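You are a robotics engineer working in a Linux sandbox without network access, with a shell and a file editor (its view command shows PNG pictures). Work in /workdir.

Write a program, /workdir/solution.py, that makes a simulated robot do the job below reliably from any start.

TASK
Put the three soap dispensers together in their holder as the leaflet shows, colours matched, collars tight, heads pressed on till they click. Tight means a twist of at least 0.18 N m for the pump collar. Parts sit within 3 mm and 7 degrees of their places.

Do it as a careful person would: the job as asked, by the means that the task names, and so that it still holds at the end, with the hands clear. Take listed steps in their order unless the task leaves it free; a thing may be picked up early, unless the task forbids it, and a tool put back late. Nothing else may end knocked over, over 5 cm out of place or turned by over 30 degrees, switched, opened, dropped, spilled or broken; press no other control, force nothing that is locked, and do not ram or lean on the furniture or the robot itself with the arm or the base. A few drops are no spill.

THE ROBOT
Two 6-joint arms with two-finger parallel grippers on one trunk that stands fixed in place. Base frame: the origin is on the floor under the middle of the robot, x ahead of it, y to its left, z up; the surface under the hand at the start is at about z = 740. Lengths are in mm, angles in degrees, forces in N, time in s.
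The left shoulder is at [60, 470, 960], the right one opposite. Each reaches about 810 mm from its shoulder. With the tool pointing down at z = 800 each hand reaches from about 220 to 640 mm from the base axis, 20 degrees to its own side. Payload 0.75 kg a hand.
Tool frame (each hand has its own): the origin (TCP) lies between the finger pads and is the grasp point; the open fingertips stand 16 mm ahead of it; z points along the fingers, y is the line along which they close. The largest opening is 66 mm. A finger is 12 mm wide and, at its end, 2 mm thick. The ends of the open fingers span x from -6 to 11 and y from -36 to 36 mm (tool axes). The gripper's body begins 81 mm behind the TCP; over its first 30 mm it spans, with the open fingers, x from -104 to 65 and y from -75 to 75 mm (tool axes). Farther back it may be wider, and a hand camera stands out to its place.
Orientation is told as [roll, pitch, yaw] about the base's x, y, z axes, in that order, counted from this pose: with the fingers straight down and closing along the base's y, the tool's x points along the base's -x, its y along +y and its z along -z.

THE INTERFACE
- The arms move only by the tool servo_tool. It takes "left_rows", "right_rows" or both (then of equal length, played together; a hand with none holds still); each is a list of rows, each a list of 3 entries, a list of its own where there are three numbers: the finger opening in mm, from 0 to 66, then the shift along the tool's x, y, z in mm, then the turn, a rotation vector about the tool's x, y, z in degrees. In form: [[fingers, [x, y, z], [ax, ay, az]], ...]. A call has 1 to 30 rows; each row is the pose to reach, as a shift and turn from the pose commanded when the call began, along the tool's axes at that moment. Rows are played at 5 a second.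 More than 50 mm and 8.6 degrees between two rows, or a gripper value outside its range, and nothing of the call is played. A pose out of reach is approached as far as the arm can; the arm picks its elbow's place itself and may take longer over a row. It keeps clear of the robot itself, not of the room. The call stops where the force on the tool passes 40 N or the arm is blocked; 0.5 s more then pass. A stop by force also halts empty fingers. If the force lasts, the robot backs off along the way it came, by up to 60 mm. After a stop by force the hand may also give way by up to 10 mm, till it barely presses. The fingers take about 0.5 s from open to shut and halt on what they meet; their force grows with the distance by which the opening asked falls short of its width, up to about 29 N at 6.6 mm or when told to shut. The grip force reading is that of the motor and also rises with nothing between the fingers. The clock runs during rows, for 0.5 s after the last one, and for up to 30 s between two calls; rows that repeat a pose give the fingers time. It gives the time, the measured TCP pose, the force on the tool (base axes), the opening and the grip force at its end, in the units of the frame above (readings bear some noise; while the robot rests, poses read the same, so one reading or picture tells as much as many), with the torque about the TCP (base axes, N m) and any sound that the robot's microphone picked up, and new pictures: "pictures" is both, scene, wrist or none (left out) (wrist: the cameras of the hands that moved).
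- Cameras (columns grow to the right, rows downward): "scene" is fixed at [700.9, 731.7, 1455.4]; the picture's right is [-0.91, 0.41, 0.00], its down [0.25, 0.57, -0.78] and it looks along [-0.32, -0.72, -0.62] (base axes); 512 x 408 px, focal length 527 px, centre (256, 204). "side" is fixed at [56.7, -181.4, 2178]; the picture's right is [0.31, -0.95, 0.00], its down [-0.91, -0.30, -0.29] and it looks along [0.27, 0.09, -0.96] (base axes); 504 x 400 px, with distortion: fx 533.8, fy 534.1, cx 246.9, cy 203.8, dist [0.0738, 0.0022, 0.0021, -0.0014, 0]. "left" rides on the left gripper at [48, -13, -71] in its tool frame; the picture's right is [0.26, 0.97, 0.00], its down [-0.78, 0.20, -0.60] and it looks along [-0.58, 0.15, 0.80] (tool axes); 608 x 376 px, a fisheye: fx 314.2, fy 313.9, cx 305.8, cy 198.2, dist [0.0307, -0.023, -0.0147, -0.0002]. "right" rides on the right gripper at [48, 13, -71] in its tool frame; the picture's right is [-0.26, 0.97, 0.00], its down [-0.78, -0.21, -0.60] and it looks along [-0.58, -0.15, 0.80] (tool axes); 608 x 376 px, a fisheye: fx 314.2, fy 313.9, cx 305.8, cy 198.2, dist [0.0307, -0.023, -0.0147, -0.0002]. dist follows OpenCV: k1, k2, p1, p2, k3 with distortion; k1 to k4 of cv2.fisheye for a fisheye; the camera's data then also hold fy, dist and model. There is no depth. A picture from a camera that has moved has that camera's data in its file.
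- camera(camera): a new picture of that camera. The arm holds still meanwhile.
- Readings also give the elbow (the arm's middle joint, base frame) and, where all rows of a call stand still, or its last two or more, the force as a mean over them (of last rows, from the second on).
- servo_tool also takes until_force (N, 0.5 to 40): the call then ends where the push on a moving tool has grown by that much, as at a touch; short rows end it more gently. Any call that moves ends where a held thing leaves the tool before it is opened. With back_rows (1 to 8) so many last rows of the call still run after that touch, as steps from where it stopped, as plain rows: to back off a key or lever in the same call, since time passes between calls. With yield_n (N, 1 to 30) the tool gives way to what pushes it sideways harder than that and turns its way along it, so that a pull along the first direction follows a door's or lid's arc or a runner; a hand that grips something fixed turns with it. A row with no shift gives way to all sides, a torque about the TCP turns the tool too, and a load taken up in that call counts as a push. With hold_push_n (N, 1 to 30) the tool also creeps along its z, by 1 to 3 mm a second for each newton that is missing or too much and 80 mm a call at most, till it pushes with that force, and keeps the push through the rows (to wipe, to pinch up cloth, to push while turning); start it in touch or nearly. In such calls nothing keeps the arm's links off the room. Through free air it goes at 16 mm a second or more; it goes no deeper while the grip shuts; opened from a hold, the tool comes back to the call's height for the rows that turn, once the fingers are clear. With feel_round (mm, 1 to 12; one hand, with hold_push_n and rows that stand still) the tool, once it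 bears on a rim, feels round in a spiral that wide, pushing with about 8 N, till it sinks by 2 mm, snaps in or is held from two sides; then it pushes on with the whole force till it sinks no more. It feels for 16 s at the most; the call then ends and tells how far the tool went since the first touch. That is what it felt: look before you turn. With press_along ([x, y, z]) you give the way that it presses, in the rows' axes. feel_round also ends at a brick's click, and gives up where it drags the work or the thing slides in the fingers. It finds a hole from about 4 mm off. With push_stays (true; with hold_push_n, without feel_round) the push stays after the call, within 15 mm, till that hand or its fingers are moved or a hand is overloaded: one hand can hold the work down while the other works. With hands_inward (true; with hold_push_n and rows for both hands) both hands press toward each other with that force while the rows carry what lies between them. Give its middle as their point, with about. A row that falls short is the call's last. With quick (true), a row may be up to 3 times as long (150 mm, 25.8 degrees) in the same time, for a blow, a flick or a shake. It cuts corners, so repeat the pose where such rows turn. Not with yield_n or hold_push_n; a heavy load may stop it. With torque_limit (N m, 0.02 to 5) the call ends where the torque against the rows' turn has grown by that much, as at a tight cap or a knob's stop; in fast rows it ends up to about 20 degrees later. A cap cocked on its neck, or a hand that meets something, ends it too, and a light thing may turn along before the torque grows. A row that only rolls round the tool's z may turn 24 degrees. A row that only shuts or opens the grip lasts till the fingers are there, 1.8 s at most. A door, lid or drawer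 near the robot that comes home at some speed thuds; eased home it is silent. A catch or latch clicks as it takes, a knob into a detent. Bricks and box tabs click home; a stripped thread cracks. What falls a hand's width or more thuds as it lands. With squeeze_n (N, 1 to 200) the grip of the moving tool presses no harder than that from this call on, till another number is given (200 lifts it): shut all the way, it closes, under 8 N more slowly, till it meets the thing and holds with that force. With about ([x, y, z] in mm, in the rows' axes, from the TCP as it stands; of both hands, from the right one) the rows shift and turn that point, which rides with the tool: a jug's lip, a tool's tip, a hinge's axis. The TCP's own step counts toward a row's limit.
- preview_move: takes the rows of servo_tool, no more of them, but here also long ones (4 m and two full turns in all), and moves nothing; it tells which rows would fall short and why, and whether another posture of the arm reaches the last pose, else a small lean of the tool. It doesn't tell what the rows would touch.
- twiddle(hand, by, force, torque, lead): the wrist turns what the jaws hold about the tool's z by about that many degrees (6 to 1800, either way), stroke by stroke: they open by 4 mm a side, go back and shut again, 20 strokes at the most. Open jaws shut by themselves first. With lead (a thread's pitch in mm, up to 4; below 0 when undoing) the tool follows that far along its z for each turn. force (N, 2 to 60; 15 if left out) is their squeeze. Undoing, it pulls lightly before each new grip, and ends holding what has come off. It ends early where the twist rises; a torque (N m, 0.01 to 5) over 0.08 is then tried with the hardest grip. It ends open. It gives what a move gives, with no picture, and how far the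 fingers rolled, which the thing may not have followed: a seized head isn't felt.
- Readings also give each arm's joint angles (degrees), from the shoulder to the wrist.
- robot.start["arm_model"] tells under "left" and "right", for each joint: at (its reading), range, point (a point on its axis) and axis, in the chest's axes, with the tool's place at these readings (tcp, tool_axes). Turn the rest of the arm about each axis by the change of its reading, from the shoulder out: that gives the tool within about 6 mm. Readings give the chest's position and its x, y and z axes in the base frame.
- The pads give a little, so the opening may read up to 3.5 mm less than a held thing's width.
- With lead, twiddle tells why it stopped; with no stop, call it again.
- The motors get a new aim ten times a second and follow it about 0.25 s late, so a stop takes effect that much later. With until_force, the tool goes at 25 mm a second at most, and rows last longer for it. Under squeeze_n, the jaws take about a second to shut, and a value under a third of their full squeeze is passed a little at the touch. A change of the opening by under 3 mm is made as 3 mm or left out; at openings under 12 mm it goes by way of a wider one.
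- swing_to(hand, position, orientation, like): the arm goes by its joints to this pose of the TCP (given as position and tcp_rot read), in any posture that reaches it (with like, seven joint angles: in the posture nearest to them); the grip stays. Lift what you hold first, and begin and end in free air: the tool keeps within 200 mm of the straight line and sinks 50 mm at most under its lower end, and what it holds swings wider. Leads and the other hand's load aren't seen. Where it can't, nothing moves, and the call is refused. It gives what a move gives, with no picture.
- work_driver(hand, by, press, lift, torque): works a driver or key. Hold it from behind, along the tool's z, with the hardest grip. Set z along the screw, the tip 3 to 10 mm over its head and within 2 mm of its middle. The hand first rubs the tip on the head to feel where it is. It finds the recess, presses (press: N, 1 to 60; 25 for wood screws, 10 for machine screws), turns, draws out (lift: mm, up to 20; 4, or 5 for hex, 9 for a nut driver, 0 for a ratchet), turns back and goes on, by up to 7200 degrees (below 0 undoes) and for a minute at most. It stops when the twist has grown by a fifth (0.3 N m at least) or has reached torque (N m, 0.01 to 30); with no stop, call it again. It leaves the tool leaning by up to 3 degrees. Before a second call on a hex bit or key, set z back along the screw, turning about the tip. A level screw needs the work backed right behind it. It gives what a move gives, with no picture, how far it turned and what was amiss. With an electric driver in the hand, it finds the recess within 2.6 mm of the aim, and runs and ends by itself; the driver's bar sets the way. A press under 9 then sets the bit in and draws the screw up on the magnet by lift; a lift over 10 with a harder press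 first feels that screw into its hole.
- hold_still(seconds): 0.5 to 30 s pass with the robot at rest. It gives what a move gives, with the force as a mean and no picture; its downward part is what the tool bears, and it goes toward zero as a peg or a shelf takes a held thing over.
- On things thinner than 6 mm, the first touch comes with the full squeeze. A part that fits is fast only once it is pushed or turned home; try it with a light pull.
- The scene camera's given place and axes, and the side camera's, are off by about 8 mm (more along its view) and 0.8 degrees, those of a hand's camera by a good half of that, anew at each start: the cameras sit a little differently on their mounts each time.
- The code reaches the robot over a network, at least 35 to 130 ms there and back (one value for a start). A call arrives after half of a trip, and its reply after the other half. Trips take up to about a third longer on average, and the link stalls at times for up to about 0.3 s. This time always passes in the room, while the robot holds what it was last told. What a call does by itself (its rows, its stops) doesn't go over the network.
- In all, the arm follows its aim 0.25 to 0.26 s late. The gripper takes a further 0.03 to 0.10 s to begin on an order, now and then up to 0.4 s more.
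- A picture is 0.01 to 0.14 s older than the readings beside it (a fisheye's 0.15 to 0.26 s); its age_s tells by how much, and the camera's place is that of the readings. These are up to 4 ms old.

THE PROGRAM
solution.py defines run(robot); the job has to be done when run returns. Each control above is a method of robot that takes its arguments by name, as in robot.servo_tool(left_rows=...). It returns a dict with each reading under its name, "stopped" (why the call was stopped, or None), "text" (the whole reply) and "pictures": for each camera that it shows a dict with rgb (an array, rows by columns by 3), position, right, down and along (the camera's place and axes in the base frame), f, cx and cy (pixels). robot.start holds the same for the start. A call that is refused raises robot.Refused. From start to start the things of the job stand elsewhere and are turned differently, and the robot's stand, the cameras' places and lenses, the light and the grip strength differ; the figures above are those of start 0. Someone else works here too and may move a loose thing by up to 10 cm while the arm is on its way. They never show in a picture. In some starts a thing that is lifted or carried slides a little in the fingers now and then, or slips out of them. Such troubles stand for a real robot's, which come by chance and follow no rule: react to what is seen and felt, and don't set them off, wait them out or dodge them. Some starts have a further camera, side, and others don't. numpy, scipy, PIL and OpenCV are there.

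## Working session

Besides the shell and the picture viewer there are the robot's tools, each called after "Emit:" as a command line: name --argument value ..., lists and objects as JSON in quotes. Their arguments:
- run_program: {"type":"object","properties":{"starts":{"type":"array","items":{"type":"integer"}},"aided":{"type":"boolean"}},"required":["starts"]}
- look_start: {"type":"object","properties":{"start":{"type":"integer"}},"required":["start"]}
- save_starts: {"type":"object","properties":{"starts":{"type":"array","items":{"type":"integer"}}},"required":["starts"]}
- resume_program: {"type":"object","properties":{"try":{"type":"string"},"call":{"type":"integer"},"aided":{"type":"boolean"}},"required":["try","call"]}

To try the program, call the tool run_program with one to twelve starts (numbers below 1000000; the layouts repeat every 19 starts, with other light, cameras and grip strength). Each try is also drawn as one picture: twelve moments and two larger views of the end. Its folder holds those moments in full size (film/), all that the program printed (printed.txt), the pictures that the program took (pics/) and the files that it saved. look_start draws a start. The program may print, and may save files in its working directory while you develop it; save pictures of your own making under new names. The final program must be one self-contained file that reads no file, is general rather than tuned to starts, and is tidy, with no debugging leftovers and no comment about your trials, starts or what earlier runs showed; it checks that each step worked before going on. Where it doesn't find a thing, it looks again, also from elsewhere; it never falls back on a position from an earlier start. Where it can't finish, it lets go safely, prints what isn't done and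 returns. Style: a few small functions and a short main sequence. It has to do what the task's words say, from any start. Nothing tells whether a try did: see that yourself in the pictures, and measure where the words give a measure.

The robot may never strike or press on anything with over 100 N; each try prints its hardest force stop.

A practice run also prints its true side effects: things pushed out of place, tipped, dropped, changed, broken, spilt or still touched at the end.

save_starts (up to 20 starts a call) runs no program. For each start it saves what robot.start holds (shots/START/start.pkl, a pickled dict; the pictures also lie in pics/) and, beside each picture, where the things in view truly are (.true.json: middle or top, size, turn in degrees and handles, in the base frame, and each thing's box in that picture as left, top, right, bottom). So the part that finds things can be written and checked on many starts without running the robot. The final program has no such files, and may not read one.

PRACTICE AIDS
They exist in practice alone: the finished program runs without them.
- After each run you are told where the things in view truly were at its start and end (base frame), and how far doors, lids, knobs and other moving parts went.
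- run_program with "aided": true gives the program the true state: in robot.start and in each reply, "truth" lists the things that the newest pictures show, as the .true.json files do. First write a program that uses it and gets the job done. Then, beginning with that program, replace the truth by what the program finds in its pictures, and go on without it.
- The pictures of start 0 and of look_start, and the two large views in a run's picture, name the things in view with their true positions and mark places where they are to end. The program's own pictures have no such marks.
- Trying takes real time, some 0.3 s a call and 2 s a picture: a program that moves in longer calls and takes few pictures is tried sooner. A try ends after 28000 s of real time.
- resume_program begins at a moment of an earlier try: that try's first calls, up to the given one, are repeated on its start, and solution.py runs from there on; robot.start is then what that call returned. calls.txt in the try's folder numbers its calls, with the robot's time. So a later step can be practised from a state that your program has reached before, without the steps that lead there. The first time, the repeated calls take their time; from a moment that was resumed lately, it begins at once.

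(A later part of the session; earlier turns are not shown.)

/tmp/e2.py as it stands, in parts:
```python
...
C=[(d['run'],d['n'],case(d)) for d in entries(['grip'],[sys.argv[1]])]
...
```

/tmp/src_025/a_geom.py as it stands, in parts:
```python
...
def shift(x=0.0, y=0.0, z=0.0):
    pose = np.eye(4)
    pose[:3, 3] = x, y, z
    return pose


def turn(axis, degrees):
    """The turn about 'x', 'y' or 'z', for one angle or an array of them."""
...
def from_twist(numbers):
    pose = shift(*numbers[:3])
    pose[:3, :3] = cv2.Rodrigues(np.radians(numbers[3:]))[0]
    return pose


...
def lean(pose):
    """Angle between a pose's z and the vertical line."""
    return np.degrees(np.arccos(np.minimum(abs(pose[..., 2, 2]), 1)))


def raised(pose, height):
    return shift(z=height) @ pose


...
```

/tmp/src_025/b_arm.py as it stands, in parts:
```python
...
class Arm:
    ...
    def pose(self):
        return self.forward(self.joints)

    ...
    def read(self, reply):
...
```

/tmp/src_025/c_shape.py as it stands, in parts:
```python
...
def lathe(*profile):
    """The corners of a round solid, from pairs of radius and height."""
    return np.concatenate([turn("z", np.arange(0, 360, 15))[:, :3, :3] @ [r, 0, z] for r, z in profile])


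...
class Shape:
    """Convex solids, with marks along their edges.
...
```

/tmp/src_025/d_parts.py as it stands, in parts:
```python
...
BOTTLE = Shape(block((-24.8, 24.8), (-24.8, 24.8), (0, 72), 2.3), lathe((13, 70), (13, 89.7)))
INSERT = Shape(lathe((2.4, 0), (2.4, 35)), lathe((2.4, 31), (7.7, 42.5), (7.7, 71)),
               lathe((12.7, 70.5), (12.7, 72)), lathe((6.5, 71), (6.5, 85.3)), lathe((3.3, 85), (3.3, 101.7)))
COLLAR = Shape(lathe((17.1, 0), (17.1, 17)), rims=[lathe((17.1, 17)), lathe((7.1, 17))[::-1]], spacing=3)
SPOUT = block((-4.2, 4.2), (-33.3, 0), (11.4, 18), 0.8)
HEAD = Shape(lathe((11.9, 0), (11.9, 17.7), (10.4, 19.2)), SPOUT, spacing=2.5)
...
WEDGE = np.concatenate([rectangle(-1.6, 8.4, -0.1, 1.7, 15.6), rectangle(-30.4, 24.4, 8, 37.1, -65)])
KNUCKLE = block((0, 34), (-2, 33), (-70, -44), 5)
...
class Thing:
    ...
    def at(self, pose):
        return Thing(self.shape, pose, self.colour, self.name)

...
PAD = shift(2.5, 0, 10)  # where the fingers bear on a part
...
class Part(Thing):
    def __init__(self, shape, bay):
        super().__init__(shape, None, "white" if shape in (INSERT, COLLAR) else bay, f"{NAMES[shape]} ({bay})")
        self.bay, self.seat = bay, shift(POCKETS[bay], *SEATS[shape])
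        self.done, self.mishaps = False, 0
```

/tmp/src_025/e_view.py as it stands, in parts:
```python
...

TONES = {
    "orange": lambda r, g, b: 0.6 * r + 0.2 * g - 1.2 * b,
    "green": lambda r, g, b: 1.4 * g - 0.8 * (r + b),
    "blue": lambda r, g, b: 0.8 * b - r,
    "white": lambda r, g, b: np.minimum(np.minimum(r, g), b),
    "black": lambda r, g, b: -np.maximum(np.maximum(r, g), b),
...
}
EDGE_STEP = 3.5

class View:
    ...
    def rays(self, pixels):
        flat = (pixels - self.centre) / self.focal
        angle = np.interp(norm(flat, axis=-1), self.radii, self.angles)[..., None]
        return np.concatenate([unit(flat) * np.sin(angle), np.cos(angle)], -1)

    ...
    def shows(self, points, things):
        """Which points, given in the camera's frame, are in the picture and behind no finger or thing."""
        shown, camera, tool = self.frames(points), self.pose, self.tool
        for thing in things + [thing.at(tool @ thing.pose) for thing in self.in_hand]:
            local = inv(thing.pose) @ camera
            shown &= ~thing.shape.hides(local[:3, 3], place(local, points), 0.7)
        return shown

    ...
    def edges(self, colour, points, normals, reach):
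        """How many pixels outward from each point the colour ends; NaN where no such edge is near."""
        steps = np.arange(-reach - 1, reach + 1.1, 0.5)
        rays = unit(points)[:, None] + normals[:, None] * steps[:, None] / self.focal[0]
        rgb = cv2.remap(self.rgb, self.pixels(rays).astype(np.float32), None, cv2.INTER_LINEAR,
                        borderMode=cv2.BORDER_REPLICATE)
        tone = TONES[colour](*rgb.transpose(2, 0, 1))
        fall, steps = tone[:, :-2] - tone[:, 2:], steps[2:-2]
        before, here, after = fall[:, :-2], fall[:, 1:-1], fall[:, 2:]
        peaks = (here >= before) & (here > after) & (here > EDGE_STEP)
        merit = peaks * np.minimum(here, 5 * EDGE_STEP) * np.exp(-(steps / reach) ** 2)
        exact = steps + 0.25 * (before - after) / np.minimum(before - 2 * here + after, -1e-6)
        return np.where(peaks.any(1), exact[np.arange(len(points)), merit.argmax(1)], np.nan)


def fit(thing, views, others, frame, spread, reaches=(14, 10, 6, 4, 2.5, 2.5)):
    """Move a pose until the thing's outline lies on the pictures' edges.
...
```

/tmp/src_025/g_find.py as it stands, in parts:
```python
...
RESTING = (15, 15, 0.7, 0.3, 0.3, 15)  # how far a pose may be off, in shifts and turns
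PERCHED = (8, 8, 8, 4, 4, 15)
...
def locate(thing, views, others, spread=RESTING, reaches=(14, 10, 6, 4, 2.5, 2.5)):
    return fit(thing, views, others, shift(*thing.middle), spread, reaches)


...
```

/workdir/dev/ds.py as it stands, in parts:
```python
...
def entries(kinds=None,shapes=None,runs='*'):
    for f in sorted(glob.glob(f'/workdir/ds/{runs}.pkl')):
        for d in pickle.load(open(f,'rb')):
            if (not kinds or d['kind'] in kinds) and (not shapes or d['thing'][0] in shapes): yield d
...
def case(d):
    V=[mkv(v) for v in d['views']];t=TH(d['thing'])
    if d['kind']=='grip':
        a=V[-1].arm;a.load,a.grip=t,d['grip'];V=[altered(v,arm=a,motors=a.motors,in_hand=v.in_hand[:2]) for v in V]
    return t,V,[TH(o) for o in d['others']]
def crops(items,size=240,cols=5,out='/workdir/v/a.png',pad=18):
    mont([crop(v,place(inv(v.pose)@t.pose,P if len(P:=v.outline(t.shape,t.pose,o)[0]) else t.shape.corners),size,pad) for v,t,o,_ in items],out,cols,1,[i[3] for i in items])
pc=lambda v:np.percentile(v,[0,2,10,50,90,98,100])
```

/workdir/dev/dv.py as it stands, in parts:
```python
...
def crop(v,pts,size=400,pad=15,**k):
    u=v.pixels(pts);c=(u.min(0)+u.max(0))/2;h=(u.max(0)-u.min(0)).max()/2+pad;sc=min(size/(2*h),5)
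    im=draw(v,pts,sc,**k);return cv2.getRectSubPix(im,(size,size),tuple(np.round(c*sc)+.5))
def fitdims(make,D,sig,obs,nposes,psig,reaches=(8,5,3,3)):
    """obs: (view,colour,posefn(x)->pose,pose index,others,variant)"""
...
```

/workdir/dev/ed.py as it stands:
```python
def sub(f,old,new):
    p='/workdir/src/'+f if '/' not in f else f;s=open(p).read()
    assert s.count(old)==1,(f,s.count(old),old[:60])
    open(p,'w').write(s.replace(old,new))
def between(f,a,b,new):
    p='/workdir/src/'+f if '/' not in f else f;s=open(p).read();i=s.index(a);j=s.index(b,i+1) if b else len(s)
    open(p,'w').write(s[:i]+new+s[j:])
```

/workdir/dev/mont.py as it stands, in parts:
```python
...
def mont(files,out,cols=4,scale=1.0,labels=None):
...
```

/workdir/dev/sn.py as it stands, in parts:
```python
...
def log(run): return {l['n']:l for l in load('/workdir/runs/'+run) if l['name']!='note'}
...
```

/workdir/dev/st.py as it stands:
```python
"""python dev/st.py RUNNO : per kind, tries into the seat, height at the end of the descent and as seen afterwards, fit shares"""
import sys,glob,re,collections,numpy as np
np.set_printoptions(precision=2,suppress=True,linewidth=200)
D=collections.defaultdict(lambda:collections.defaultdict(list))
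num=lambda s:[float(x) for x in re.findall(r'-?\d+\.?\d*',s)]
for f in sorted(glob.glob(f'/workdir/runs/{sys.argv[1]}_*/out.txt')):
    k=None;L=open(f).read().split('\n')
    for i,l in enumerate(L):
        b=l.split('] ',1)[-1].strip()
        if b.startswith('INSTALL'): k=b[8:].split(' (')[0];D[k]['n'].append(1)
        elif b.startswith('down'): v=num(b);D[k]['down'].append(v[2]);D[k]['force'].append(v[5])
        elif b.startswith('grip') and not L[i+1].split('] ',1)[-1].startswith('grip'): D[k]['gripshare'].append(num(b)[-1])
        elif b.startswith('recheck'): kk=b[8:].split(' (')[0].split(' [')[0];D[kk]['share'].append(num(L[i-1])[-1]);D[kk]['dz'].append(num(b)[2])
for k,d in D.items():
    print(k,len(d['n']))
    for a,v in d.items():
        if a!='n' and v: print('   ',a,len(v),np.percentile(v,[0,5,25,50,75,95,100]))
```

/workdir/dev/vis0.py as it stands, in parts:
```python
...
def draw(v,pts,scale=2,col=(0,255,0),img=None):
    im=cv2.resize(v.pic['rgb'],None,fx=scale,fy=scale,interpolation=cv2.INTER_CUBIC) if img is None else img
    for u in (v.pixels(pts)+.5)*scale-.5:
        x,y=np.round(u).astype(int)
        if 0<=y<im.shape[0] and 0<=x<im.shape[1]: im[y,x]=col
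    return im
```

View /workdir/v/a.png

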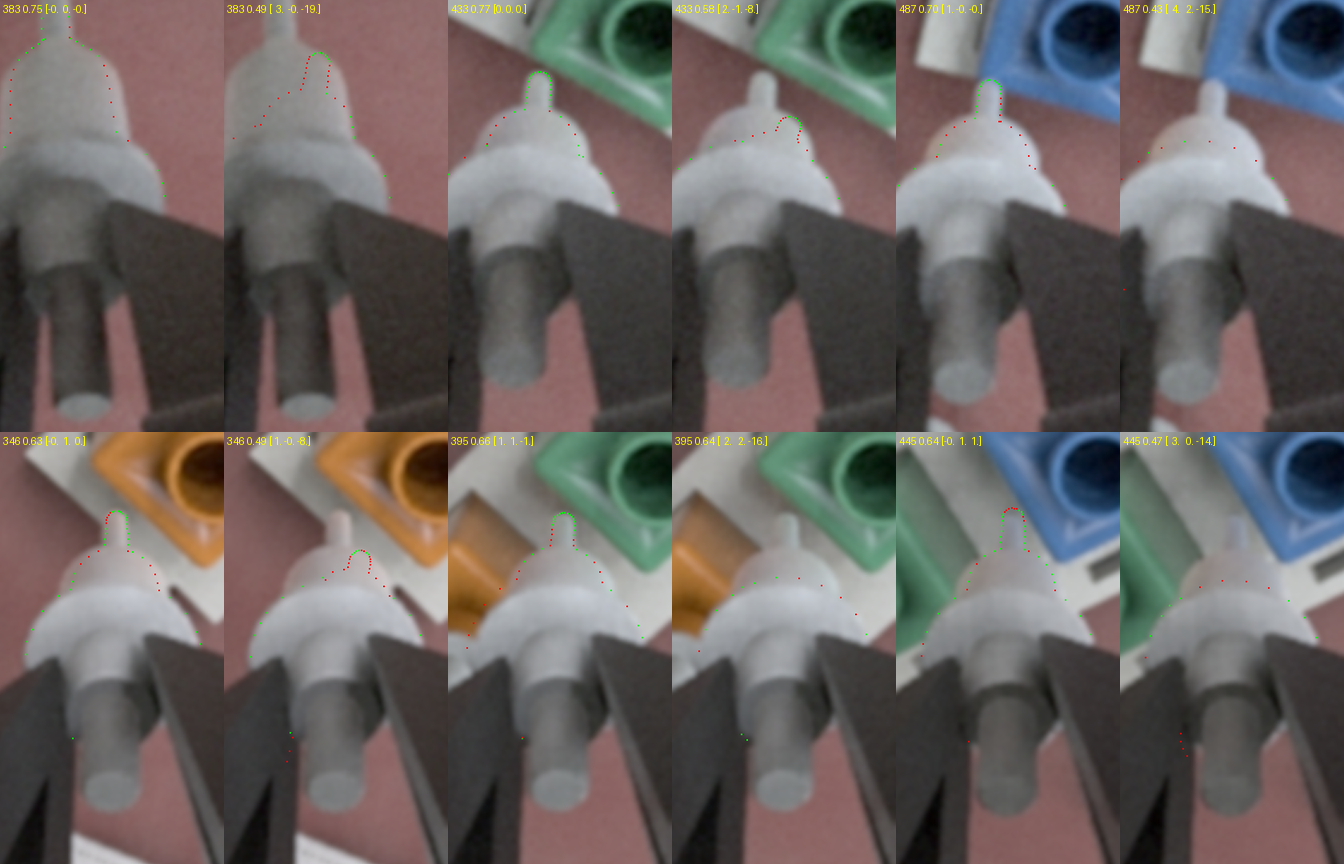

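```bash
cd /workdir && cat > /tmp/e4.py <<'E'
exec(open('/workdir/dev/ds.py').read())
ims=[];lab=[]
for run in ('025_start34','025_start37','024_start35'):
  for sh in ('INSERT','BOTTLE'):
    d=next(entries(['grip'],[sh],run));t,V,O=case(d);v=V[-1]
    px=np.stack(np.meshgrid(np.arange(608),np.arange(376)),-1).reshape(-1,2);im=draw(v,np.zeros((0,3)),1,gamma=.5)
    for S,c in ((WEDGE,(0,255,0)),(KNUCKLE,(255,255,0))):
        v.in_hand=[Thing(Shape(S*[1,s,1]),shift(y=s*v.arm.width/2)) for s in(1,-1)]
        m=(~v.shows(v.rays(px)*300,[])).reshape(376,608).astype(np.uint8);im[(m-cv2.erode(m,None))>0]=c
    ims.append(im[90:]);lab.append(f'{run[-2:]} {v.arm.side} {v.arm.eye[:3,3].round()}')
mont(ims,'v/a.png',2,1,lab)
E
python /tmp/e4.py
```

```text
(no output)
```

View /workdir/v/a.png

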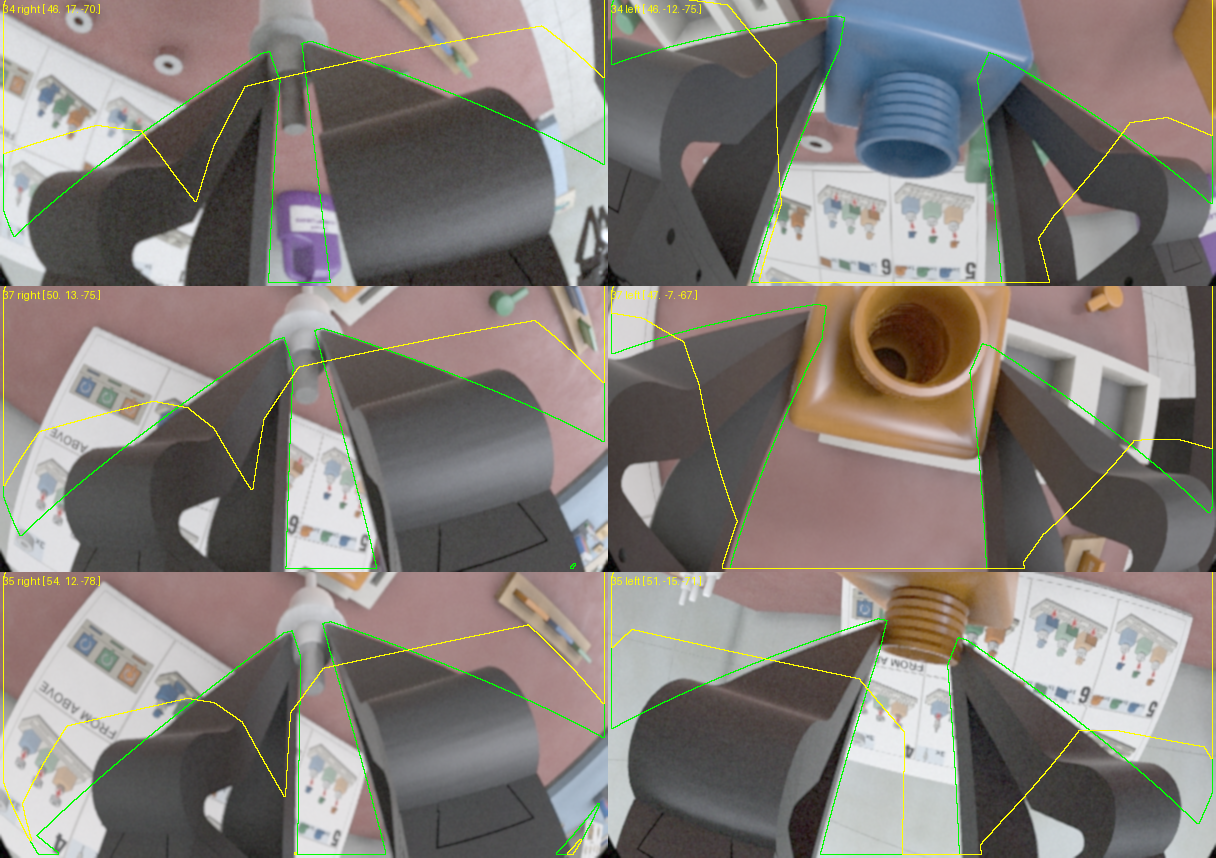

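```bash
cd /workdir && sed -i 's/^KNUCKLE = .*/KNUCKLE = place(shift(20, 0, -58) @ turn("x", -90), lathe((11, 6), (11, 29)))/' src/d_parts.py && python /tmp/e4.py
```

```text
(no output)
```

View /workdir/v/a.png

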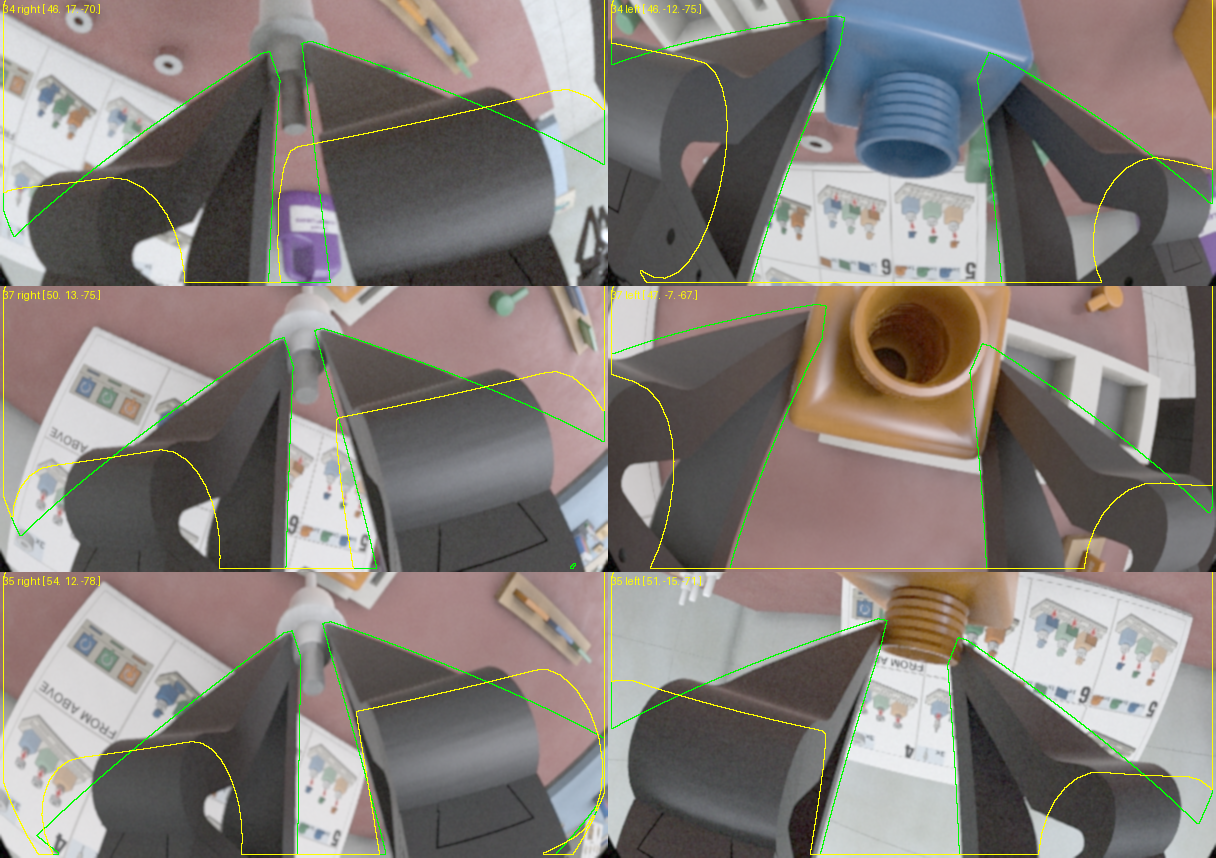

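```bash
cd /workdir && sed -i 's/lathe((11, 6), (11, 29))/lathe((11.5, 7.5), (11.5, 27))/' src/d_parts.py && cat > /tmp/e5.py <<'E'
import sys;sys.argv=['','INSERT','[]']
exec(open('/tmp/e2.py').read())
MODE=(2,1.25,1,3.5)
C.sort(key=lambda c:-lean(c[2][1][0].tool));print([round(lean(c[2][1][0].tool)) for c in C])
sel=C[:14:2]+C[20:60:10];obs=[]
for i,(run,n,(t,V,O)) in enumerate(sel):
    pad=V[0].arm.pose@PAD;p,s=fit(t,V,[],pad,(3,1,3,2,4,4),(20,14,10,6,4,2.5,2.5))
    obs.append((V[-1],'white',lambda x,pad=pad,p=p:pad@from_twist(x)@inv(pad)@p,i,[],0))
def make(D,k):
    a,b,c,d,e,f,g,h,i,j=D
    return Shape(lathe((a,0),(a,38)),lathe((a,b),(c,d),(e,71)),lathe((f,g),(f,72)),lathe((h,71),(h,85.3)),lathe((i,85),(i,j)),spacing=2)
x,M=fitdims(make,[2.4,31,8.5,42.5,8.5,12.7,70.5,6.5,3.3,101.7],[1,5,2,5,2,1,1,1,1,1],obs,len(obs),[1,1,1,1,1,1],(6,4,3))
mont([crop(o[0],m[0],330,10) for o,m in zip(obs,M)][:8],'v/a.png',4,1,range(8))
E
timeout 550 python /tmp/e5.py
```

```text
[31, 30, 29, 20, 20, 20, 20, 20, 20, 20, 20, 20, 19, 19, 19, 19, 19, 19, 19, 10, 10, 10, 10, 10, 10, 10, 0, 0, 0, 0, 0, 0, 0, 0, 0, 0, 0, 0, 0, 0, 0, 0, 0, 0, 0, 0, 0, 0, 0, 0, 0, 0, 0, 0, 0, 0, 0, 0, 0, 0, 0, 0, 0, 0, 0, 0, 0, 0, 0, 0, 0, 0, 0, 0, 0, 0, 0, 0, 0]
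[  2.74  31.71   9.49  45.9    9.53  12.7   70.2    6.53   2.96 101.84] res 0.18 1284
[[-0.16 -0.19  0.11 -0.16 -0.17  0.08]
 [-0.23 -0.16  0.2  -0.17 -0.11  0.1 ]
 [-0.11  0.07 -0.09  0.17 -0.11 -0.06]
 [-0.09  0.   -0.04  0.11 -0.17 -0.03]
 [-0.15 -0.24  0.15 -0.17 -0.21  0.06]
 [-0.08 -0.13  0.01 -0.05 -0.16  0.06]
 [-0.16 -0.11  0.01 -0.07 -0.19  0.03]
 [-0.12 -0.04 -0.23 -0.01 -0.1  -0.04]
 [-0.1  -0.06 -0.21 -0.02 -0.11  0.  ]
 [-0.12 -0.06 -0.22  0.16 -0.08  0.02]
 [-0.04 -0.07 -0.27  0.13 -0.14 -0.  ]]
```

View /workdir/v/a.png

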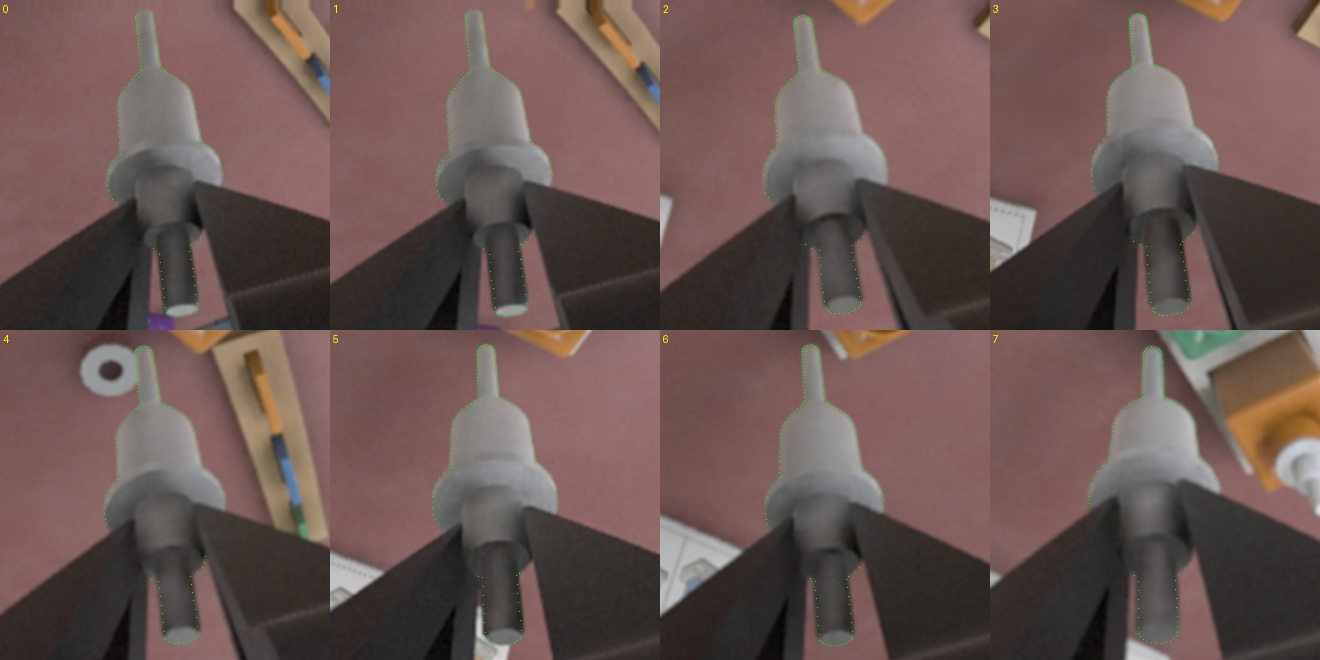

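```bash
cd /workdir && python - <<'E'
exec(open('dev/ed.py').read())
between('d_parts.py','INSERT = Shape(','COLLAR = Shape','''INSERT = Shape(lathe((2.7, 0), (2.7, 35)), lathe((2.7, 31.7), (9.5, 46), (9.5, 71)), lathe((12.7, 70.2), (12.7, 72)),
               lathe((6.5, 71), (6.5, 85.3)), lathe((3, 85), (3, 101.8)), spacing=3)
''')
sub('d_parts.py','"white" if shape in (INSERT, COLLAR)','"grey" if shape in (INSERT, COLLAR)')
between('e_view.py','TONES = {','EDGE_STEP','''TONES = {  # each is positive on things of its colour
    "orange": lambda rgb: rgb @ [0.6, 0.2, -1.2],
    "green": lambda rgb: rgb @ [-0.8, 1.4, -0.8] + 15,
    "blue": lambda rgb: rgb @ [-1, 0, 0.8] + 15,
    "white": lambda rgb: rgb.min(-1),
    "grey": lambda rgb: 2 * rgb.min(-1) - 1.25 * rgb.max(-1),
    "black": lambda rgb: 255 - rgb.max(-1),
}
HUES = {  # ranges of log(red / green), log(green / blue) and brightness
    "orange": ((0.33, 0.52, 50), (2, 3, 999)),
    "green": ((-2, 0.07, 25), (-0.08, 2, 999)),
    "blue": ((-2, -2, 25), (-0.12, -0.22, 999)),
    "table": ((0.24, -0.1, 30), (0.6, 0.13, 180)),
    **dict.fromkeys(("white", "grey"), ((-0.17, -0.15, 58), (0.14, 0.19, 999))),
}
''')
sub('e_view.py','''        tone = TONES[colour](*rgb.transpose(2, 0, 1))
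        fall, steps = tone[:, :-2] - tone[:, 2:], steps[2:-2]
''','''        tone = TONES[colour](rgb)
        fall, steps = tone[:, :-2] - tone[:, 2:], steps[2:-2]
        if colour == "grey":  # it may be darker or lighter than what lies behind it
            fall = abs(fall)
''')
sub('e_view.py','(here > EDGE_STEP)\n','(here > EDGE_STEP) & (tone[:, :-4] > 0)\n')
E
cat > /tmp/e6.py <<'E'
exec(open('/workdir/dev/ds.py').read())
import collections
S=collections.defaultdict(list);W=[]
for d in entries(shapes=sys.argv[1].split()):
    if d['result'] is None: continue
    t,V,O=case(d);k=d['thing'][0]
    if d['kind']=='grip':
        pad=V[0].arm.pose@PAD;held=inv(pad)@t.pose;F=[fit(t.at(pad@shift(x,0,z)@turn('y',sw)@held),V,[],pad,(3,1,3,2,4,4),(20,14,10,6,4,2.5,2.5)) for x,z,sw in [(0,0,0),(0,0,-15),(0,0,15),(6,6,0)]]
        p,s=F[0];S[k,'wronggrip'].append(max([q[1] for q in F if norm((q[0]-p)[:3,3])>4]+[0]))
    else: p,s=max((locate(t.at(d['result']),V,O,sp) for sp in(RESTING,PERCHED)),key=lambda x:x[1])
    S[k,d['kind']].append(s)
    nxt={'BOTTLE':(INSERT,20),'INSERT':(COLLAR,67),'COLLAR':(HEAD,34)}.get(k)
    if nxt and d['kind']==('tighten' if k=='COLLAR' else 'put_in'):
        g=Thing(nxt[0],raised(p,nxt[1]),t.name.split('(')[1][:-1] if k=='COLLAR' else 'grey')
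        S[k,'ghost on top'].append(max(locate(g.at(shift(x,y)@g.pose),V,O+[t.at(p)],PERCHED)[1] for x,y in((0,0),(7,0),(0,-7),(-7,7))))
    if s<.68: W.append((V[-1],t.at(p),O,f"{d['run'][-2:]} {d['n']} {d['kind'][:6]} {s:.2f}"))
for k,v in sorted(S.items()): print(k,len(v),pc(v))
W.sort(key=lambda w:w[3][-4:]);print(len(W));W and crops(W[:12],200,6,sys.argv[2])
E
(timeout 570 python /tmp/e6.py "INSERT COLLAR HEAD" v/a.png > /tmp/m1.txt 2>&1 & timeout 570 python /tmp/e6.py "BOTTLE PLATE HOLDER" v/b.png > /tmp/m2.txt 2>&1; wait); cat /tmp/m1.txt /tmp/m2.txt
```

```text
('COLLAR', 'approach') 88 [0. 1. 1. 1. 1. 1. 1.]
('COLLAR', 'ghost on top') 72 [0.01 0.02 0.08 0.17 0.26 0.31 0.33]
('COLLAR', 'grip') 88 [0.57 0.58 0.65 0.85 0.96 1.   1.  ]
('COLLAR', 'put_in') 71 [0.58 0.61 0.7  0.81 0.98 1.   1.  ]
('COLLAR', 'set_down') 16 [1. 1. 1. 1. 1. 1. 1.]
('COLLAR', 'sight_seat') 77 [0.66 0.73 0.78 0.87 0.97 1.   1.  ]
('COLLAR', 'tighten') 72 [0.54 0.58 0.72 0.81 0.94 0.97 1.  ]
('COLLAR', 'wronggrip') 88 [0.   0.   0.   0.13 0.23 0.32 0.34]
('HEAD', 'approach') 253 [0.73 0.8  0.86 0.95 1.   1.   1.  ]
('HEAD', 'grip') 113 [0.45 0.58 0.82 0.9  0.97 1.   1.  ]
('HEAD', 'press_on') 39 [0.84 0.84 0.86 0.92 0.99 1.   1.  ]
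('HEAD', 'put_in') 71 [0.72 0.79 0.84 0.93 1.   1.   1.  ]
('HEAD', 'set_down') 36 [0.94 0.95 0.96 0.99 1.   1.   1.  ]
('HEAD', 'wronggrip') 113 [0.   0.   0.   0.   0.13 0.55 0.68]
('INSERT', 'approach') 73 [0.75 0.89 0.95 1.   1.   1.   1.  ]
('INSERT', 'ghost on top') 72 [0.17 0.21 0.26 0.32 0.39 0.43 0.47]
('INSERT', 'grip') 78 [0.4  0.48 0.65 0.8  0.89 0.91 0.94]
('INSERT', 'put_in') 72 [0.8  0.88 0.92 0.98 1.   1.   1.  ]
('INSERT', 'set_down') 1 [0.96 0.96 0.96 0.96 0.96 0.96 0.96]
('INSERT', 'wronggrip') 78 [0.   0.   0.26 0.43 0.63 0.74 0.76]
42
('BOTTLE', 'approach') 86 [0.71 0.82 0.98 1.   1.   1.   1.  ]
('BOTTLE', 'ghost on top') 73 [0.   0.06 0.16 0.31 0.46 0.59 0.62]
('BOTTLE', 'grip') 131 [0.29 0.42 0.53 0.88 0.99 1.   1.  ]
('BOTTLE', 'put_in') 73 [0.77 0.8  0.87 0.97 1.   1.   1.  ]
('BOTTLE', 'set_down') 11 [0.82 0.84 0.94 1.   1.   1.   1.  ]
('BOTTLE', 'sight_seat') 149 [0.65 0.7  0.78 0.88 0.98 1.   1.  ]
('BOTTLE', 'wronggrip') 131 [0.   0.   0.   0.   0.7  0.81 0.96]
('HOLDER', 'approach') 34 [0.83 0.84 0.87 0.94 0.98 0.99 0.99]
('HOLDER', 'sight_seat') 206 [0.   0.   0.86 0.98 1.   1.   1.  ]
('HOLDER', 'slide_holder') 25 [0.92 0.92 0.93 0.97 0.99 0.99 0.99]
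('PLATE', 'approach') 131 [0.68 0.78 0.88 1.   1.   1.   1.  ]
('PLATE', 'grip') 146 [0.67 0.69 0.74 0.89 1.   1.   1.  ]
('PLATE', 'put_in') 71 [0.75 0.91 0.95 1.   1.   1.   1.  ]
('PLATE', 'set_down') 60 [0.96 0.99 1.   1.   1.   1.   1.  ]
('PLATE', 'wronggrip') 146 [0.   0.19 0.37 0.67 0.77 0.8  0.82]
34
```

```bash
cd /workdir && sed -i "s/^TH=.*/TH=lambda t:Thing(globals()[t[0]],t[1],'grey' if t[0] in('INSERT','COLLAR') else t[2],t[3])/" dev/ds.py; timeout 570 python /tmp/e6.py "INSERT COLLAR" v/a.png; python dev/st.py 025
```

```text
('COLLAR', 'approach') 88 [0.   0.98 1.   1.   1.   1.   1.  ]
('COLLAR', 'ghost on top') 72 [0.01 0.02 0.09 0.17 0.25 0.29 0.32]
('COLLAR', 'grip') 88 [0.82 0.83 0.86 0.92 0.99 1.   1.  ]
('COLLAR', 'put_in') 71 [0.68 0.78 0.84 0.92 0.98 1.   1.  ]
('COLLAR', 'set_down') 16 [1. 1. 1. 1. 1. 1. 1.]
('COLLAR', 'sight_seat') 77 [0.82 0.84 0.87 0.94 0.99 1.   1.  ]
('COLLAR', 'tighten') 72 [0.79 0.83 0.86 0.94 1.   1.   1.  ]
('COLLAR', 'wronggrip') 88 [0.07 0.1  0.12 0.25 0.34 0.37 0.46]
('INSERT', 'approach') 73 [0.71 0.91 0.95 0.98 1.   1.   1.  ]
('INSERT', 'ghost on top') 72 [0.2  0.24 0.27 0.32 0.39 0.43 0.49]
('INSERT', 'grip') 78 [0.71 0.73 0.8  0.92 0.96 0.97 0.98]
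('INSERT', 'put_in') 72 [0.   0.87 0.93 0.98 1.   1.   1.  ]
('INSERT', 'set_down') 1 [0.96 0.96 0.96 0.96 0.96 0.96 0.96]
('INSERT', 'wronggrip') 78 [0.   0.   0.   0.5  0.68 0.71 0.79]
3
pump head 41
    share 202 [0.76 0.85 0.9  0.95 0.98 1.   1.  ]
    dz 202 [-3.  -0.7 -0.3 -0.1  0.1  0.4  0.8]
    gripshare 56 [0.69 0.79 0.83 0.89 0.92 0.98 1.  ]
    down 41 [ 4.5  4.7  5.8  6.7  7.9  9.  10. ]
    force 41 [ 2.1  2.5  7.7  9.1 10.1 11.5 14.4]
None 0
    gripshare 23 [0.8  0.8  0.9  0.93 0.95 0.99 1.  ]
holder 0
    share 132 [0.82 0.9  0.96 0.98 0.99 1.   1.  ]
    dz 132 [-1.7  -0.7  -0.23  0.    0.2   0.7   1.3 ]
bottle 38
    share 159 [0.75 0.81 0.89 0.96 1.   1.   1.  ]
    dz 159 [-6.5  -2.21 -0.9  -0.6  -0.2   0.3   7.6 ]
    gripshare 64 [0.75 0.81 0.86 0.92 0.96 0.99 1.  ]
    down 61 [-2.3 -1.1 -0.6 -0.1 18.8 20.6 22.6]
    force 61 [ 3.8  6.8  7.6  8.8 10.1 11.7 13.2]
pump insert 36
    share 72 [0.81 0.94 1.   1.   1.   1.   1.  ]
    dz 72 [-0.2  -0.2  -0.1  -0.05  0.    0.2   0.3 ]
    gripshare 36 [0.56 0.58 0.64 0.71 0.78 0.8  0.82]
    down 36 [-2.4  -2.12 -0.35  0.3   1.02  1.92  2.4 ]
    force 36 [ 3.5   8.    8.8  10.3  11.75 13.77 15.1 ]
collar 38
    share 164 [0.46 0.69 0.8  0.91 1.   1.   1.  ]
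    dz 164 [-4.4  -0.4  -0.1  -0.    0.2   0.48  0.8 ]
    gripshare 36 [0.61 0.63 0.7  0.79 0.9  0.96 1.  ]
    down 36 [ 8.4   8.57  8.97  9.6  10.65 11.93 14.3 ]
    force 36 [ 7.2   7.6   8.88 10.05 10.9  11.9  12.5 ]
name plate 42
    share 166 [0.83 0.93 1.   1.   1.   1.   1.  ]
    dz 166 [-0.7  -0.28  0.    0.1   0.3   0.6   1.4 ]
    gripshare 95 [0.67 0.71 0.81 0.98 1.   1.   1.  ]
    down 47 [-0.2   0.    0.2   0.4   6.1  12.14 12.8 ]
    force 47 [ 6.2   6.59  8.8  10.1  12.5  16.65 22.  ]
```

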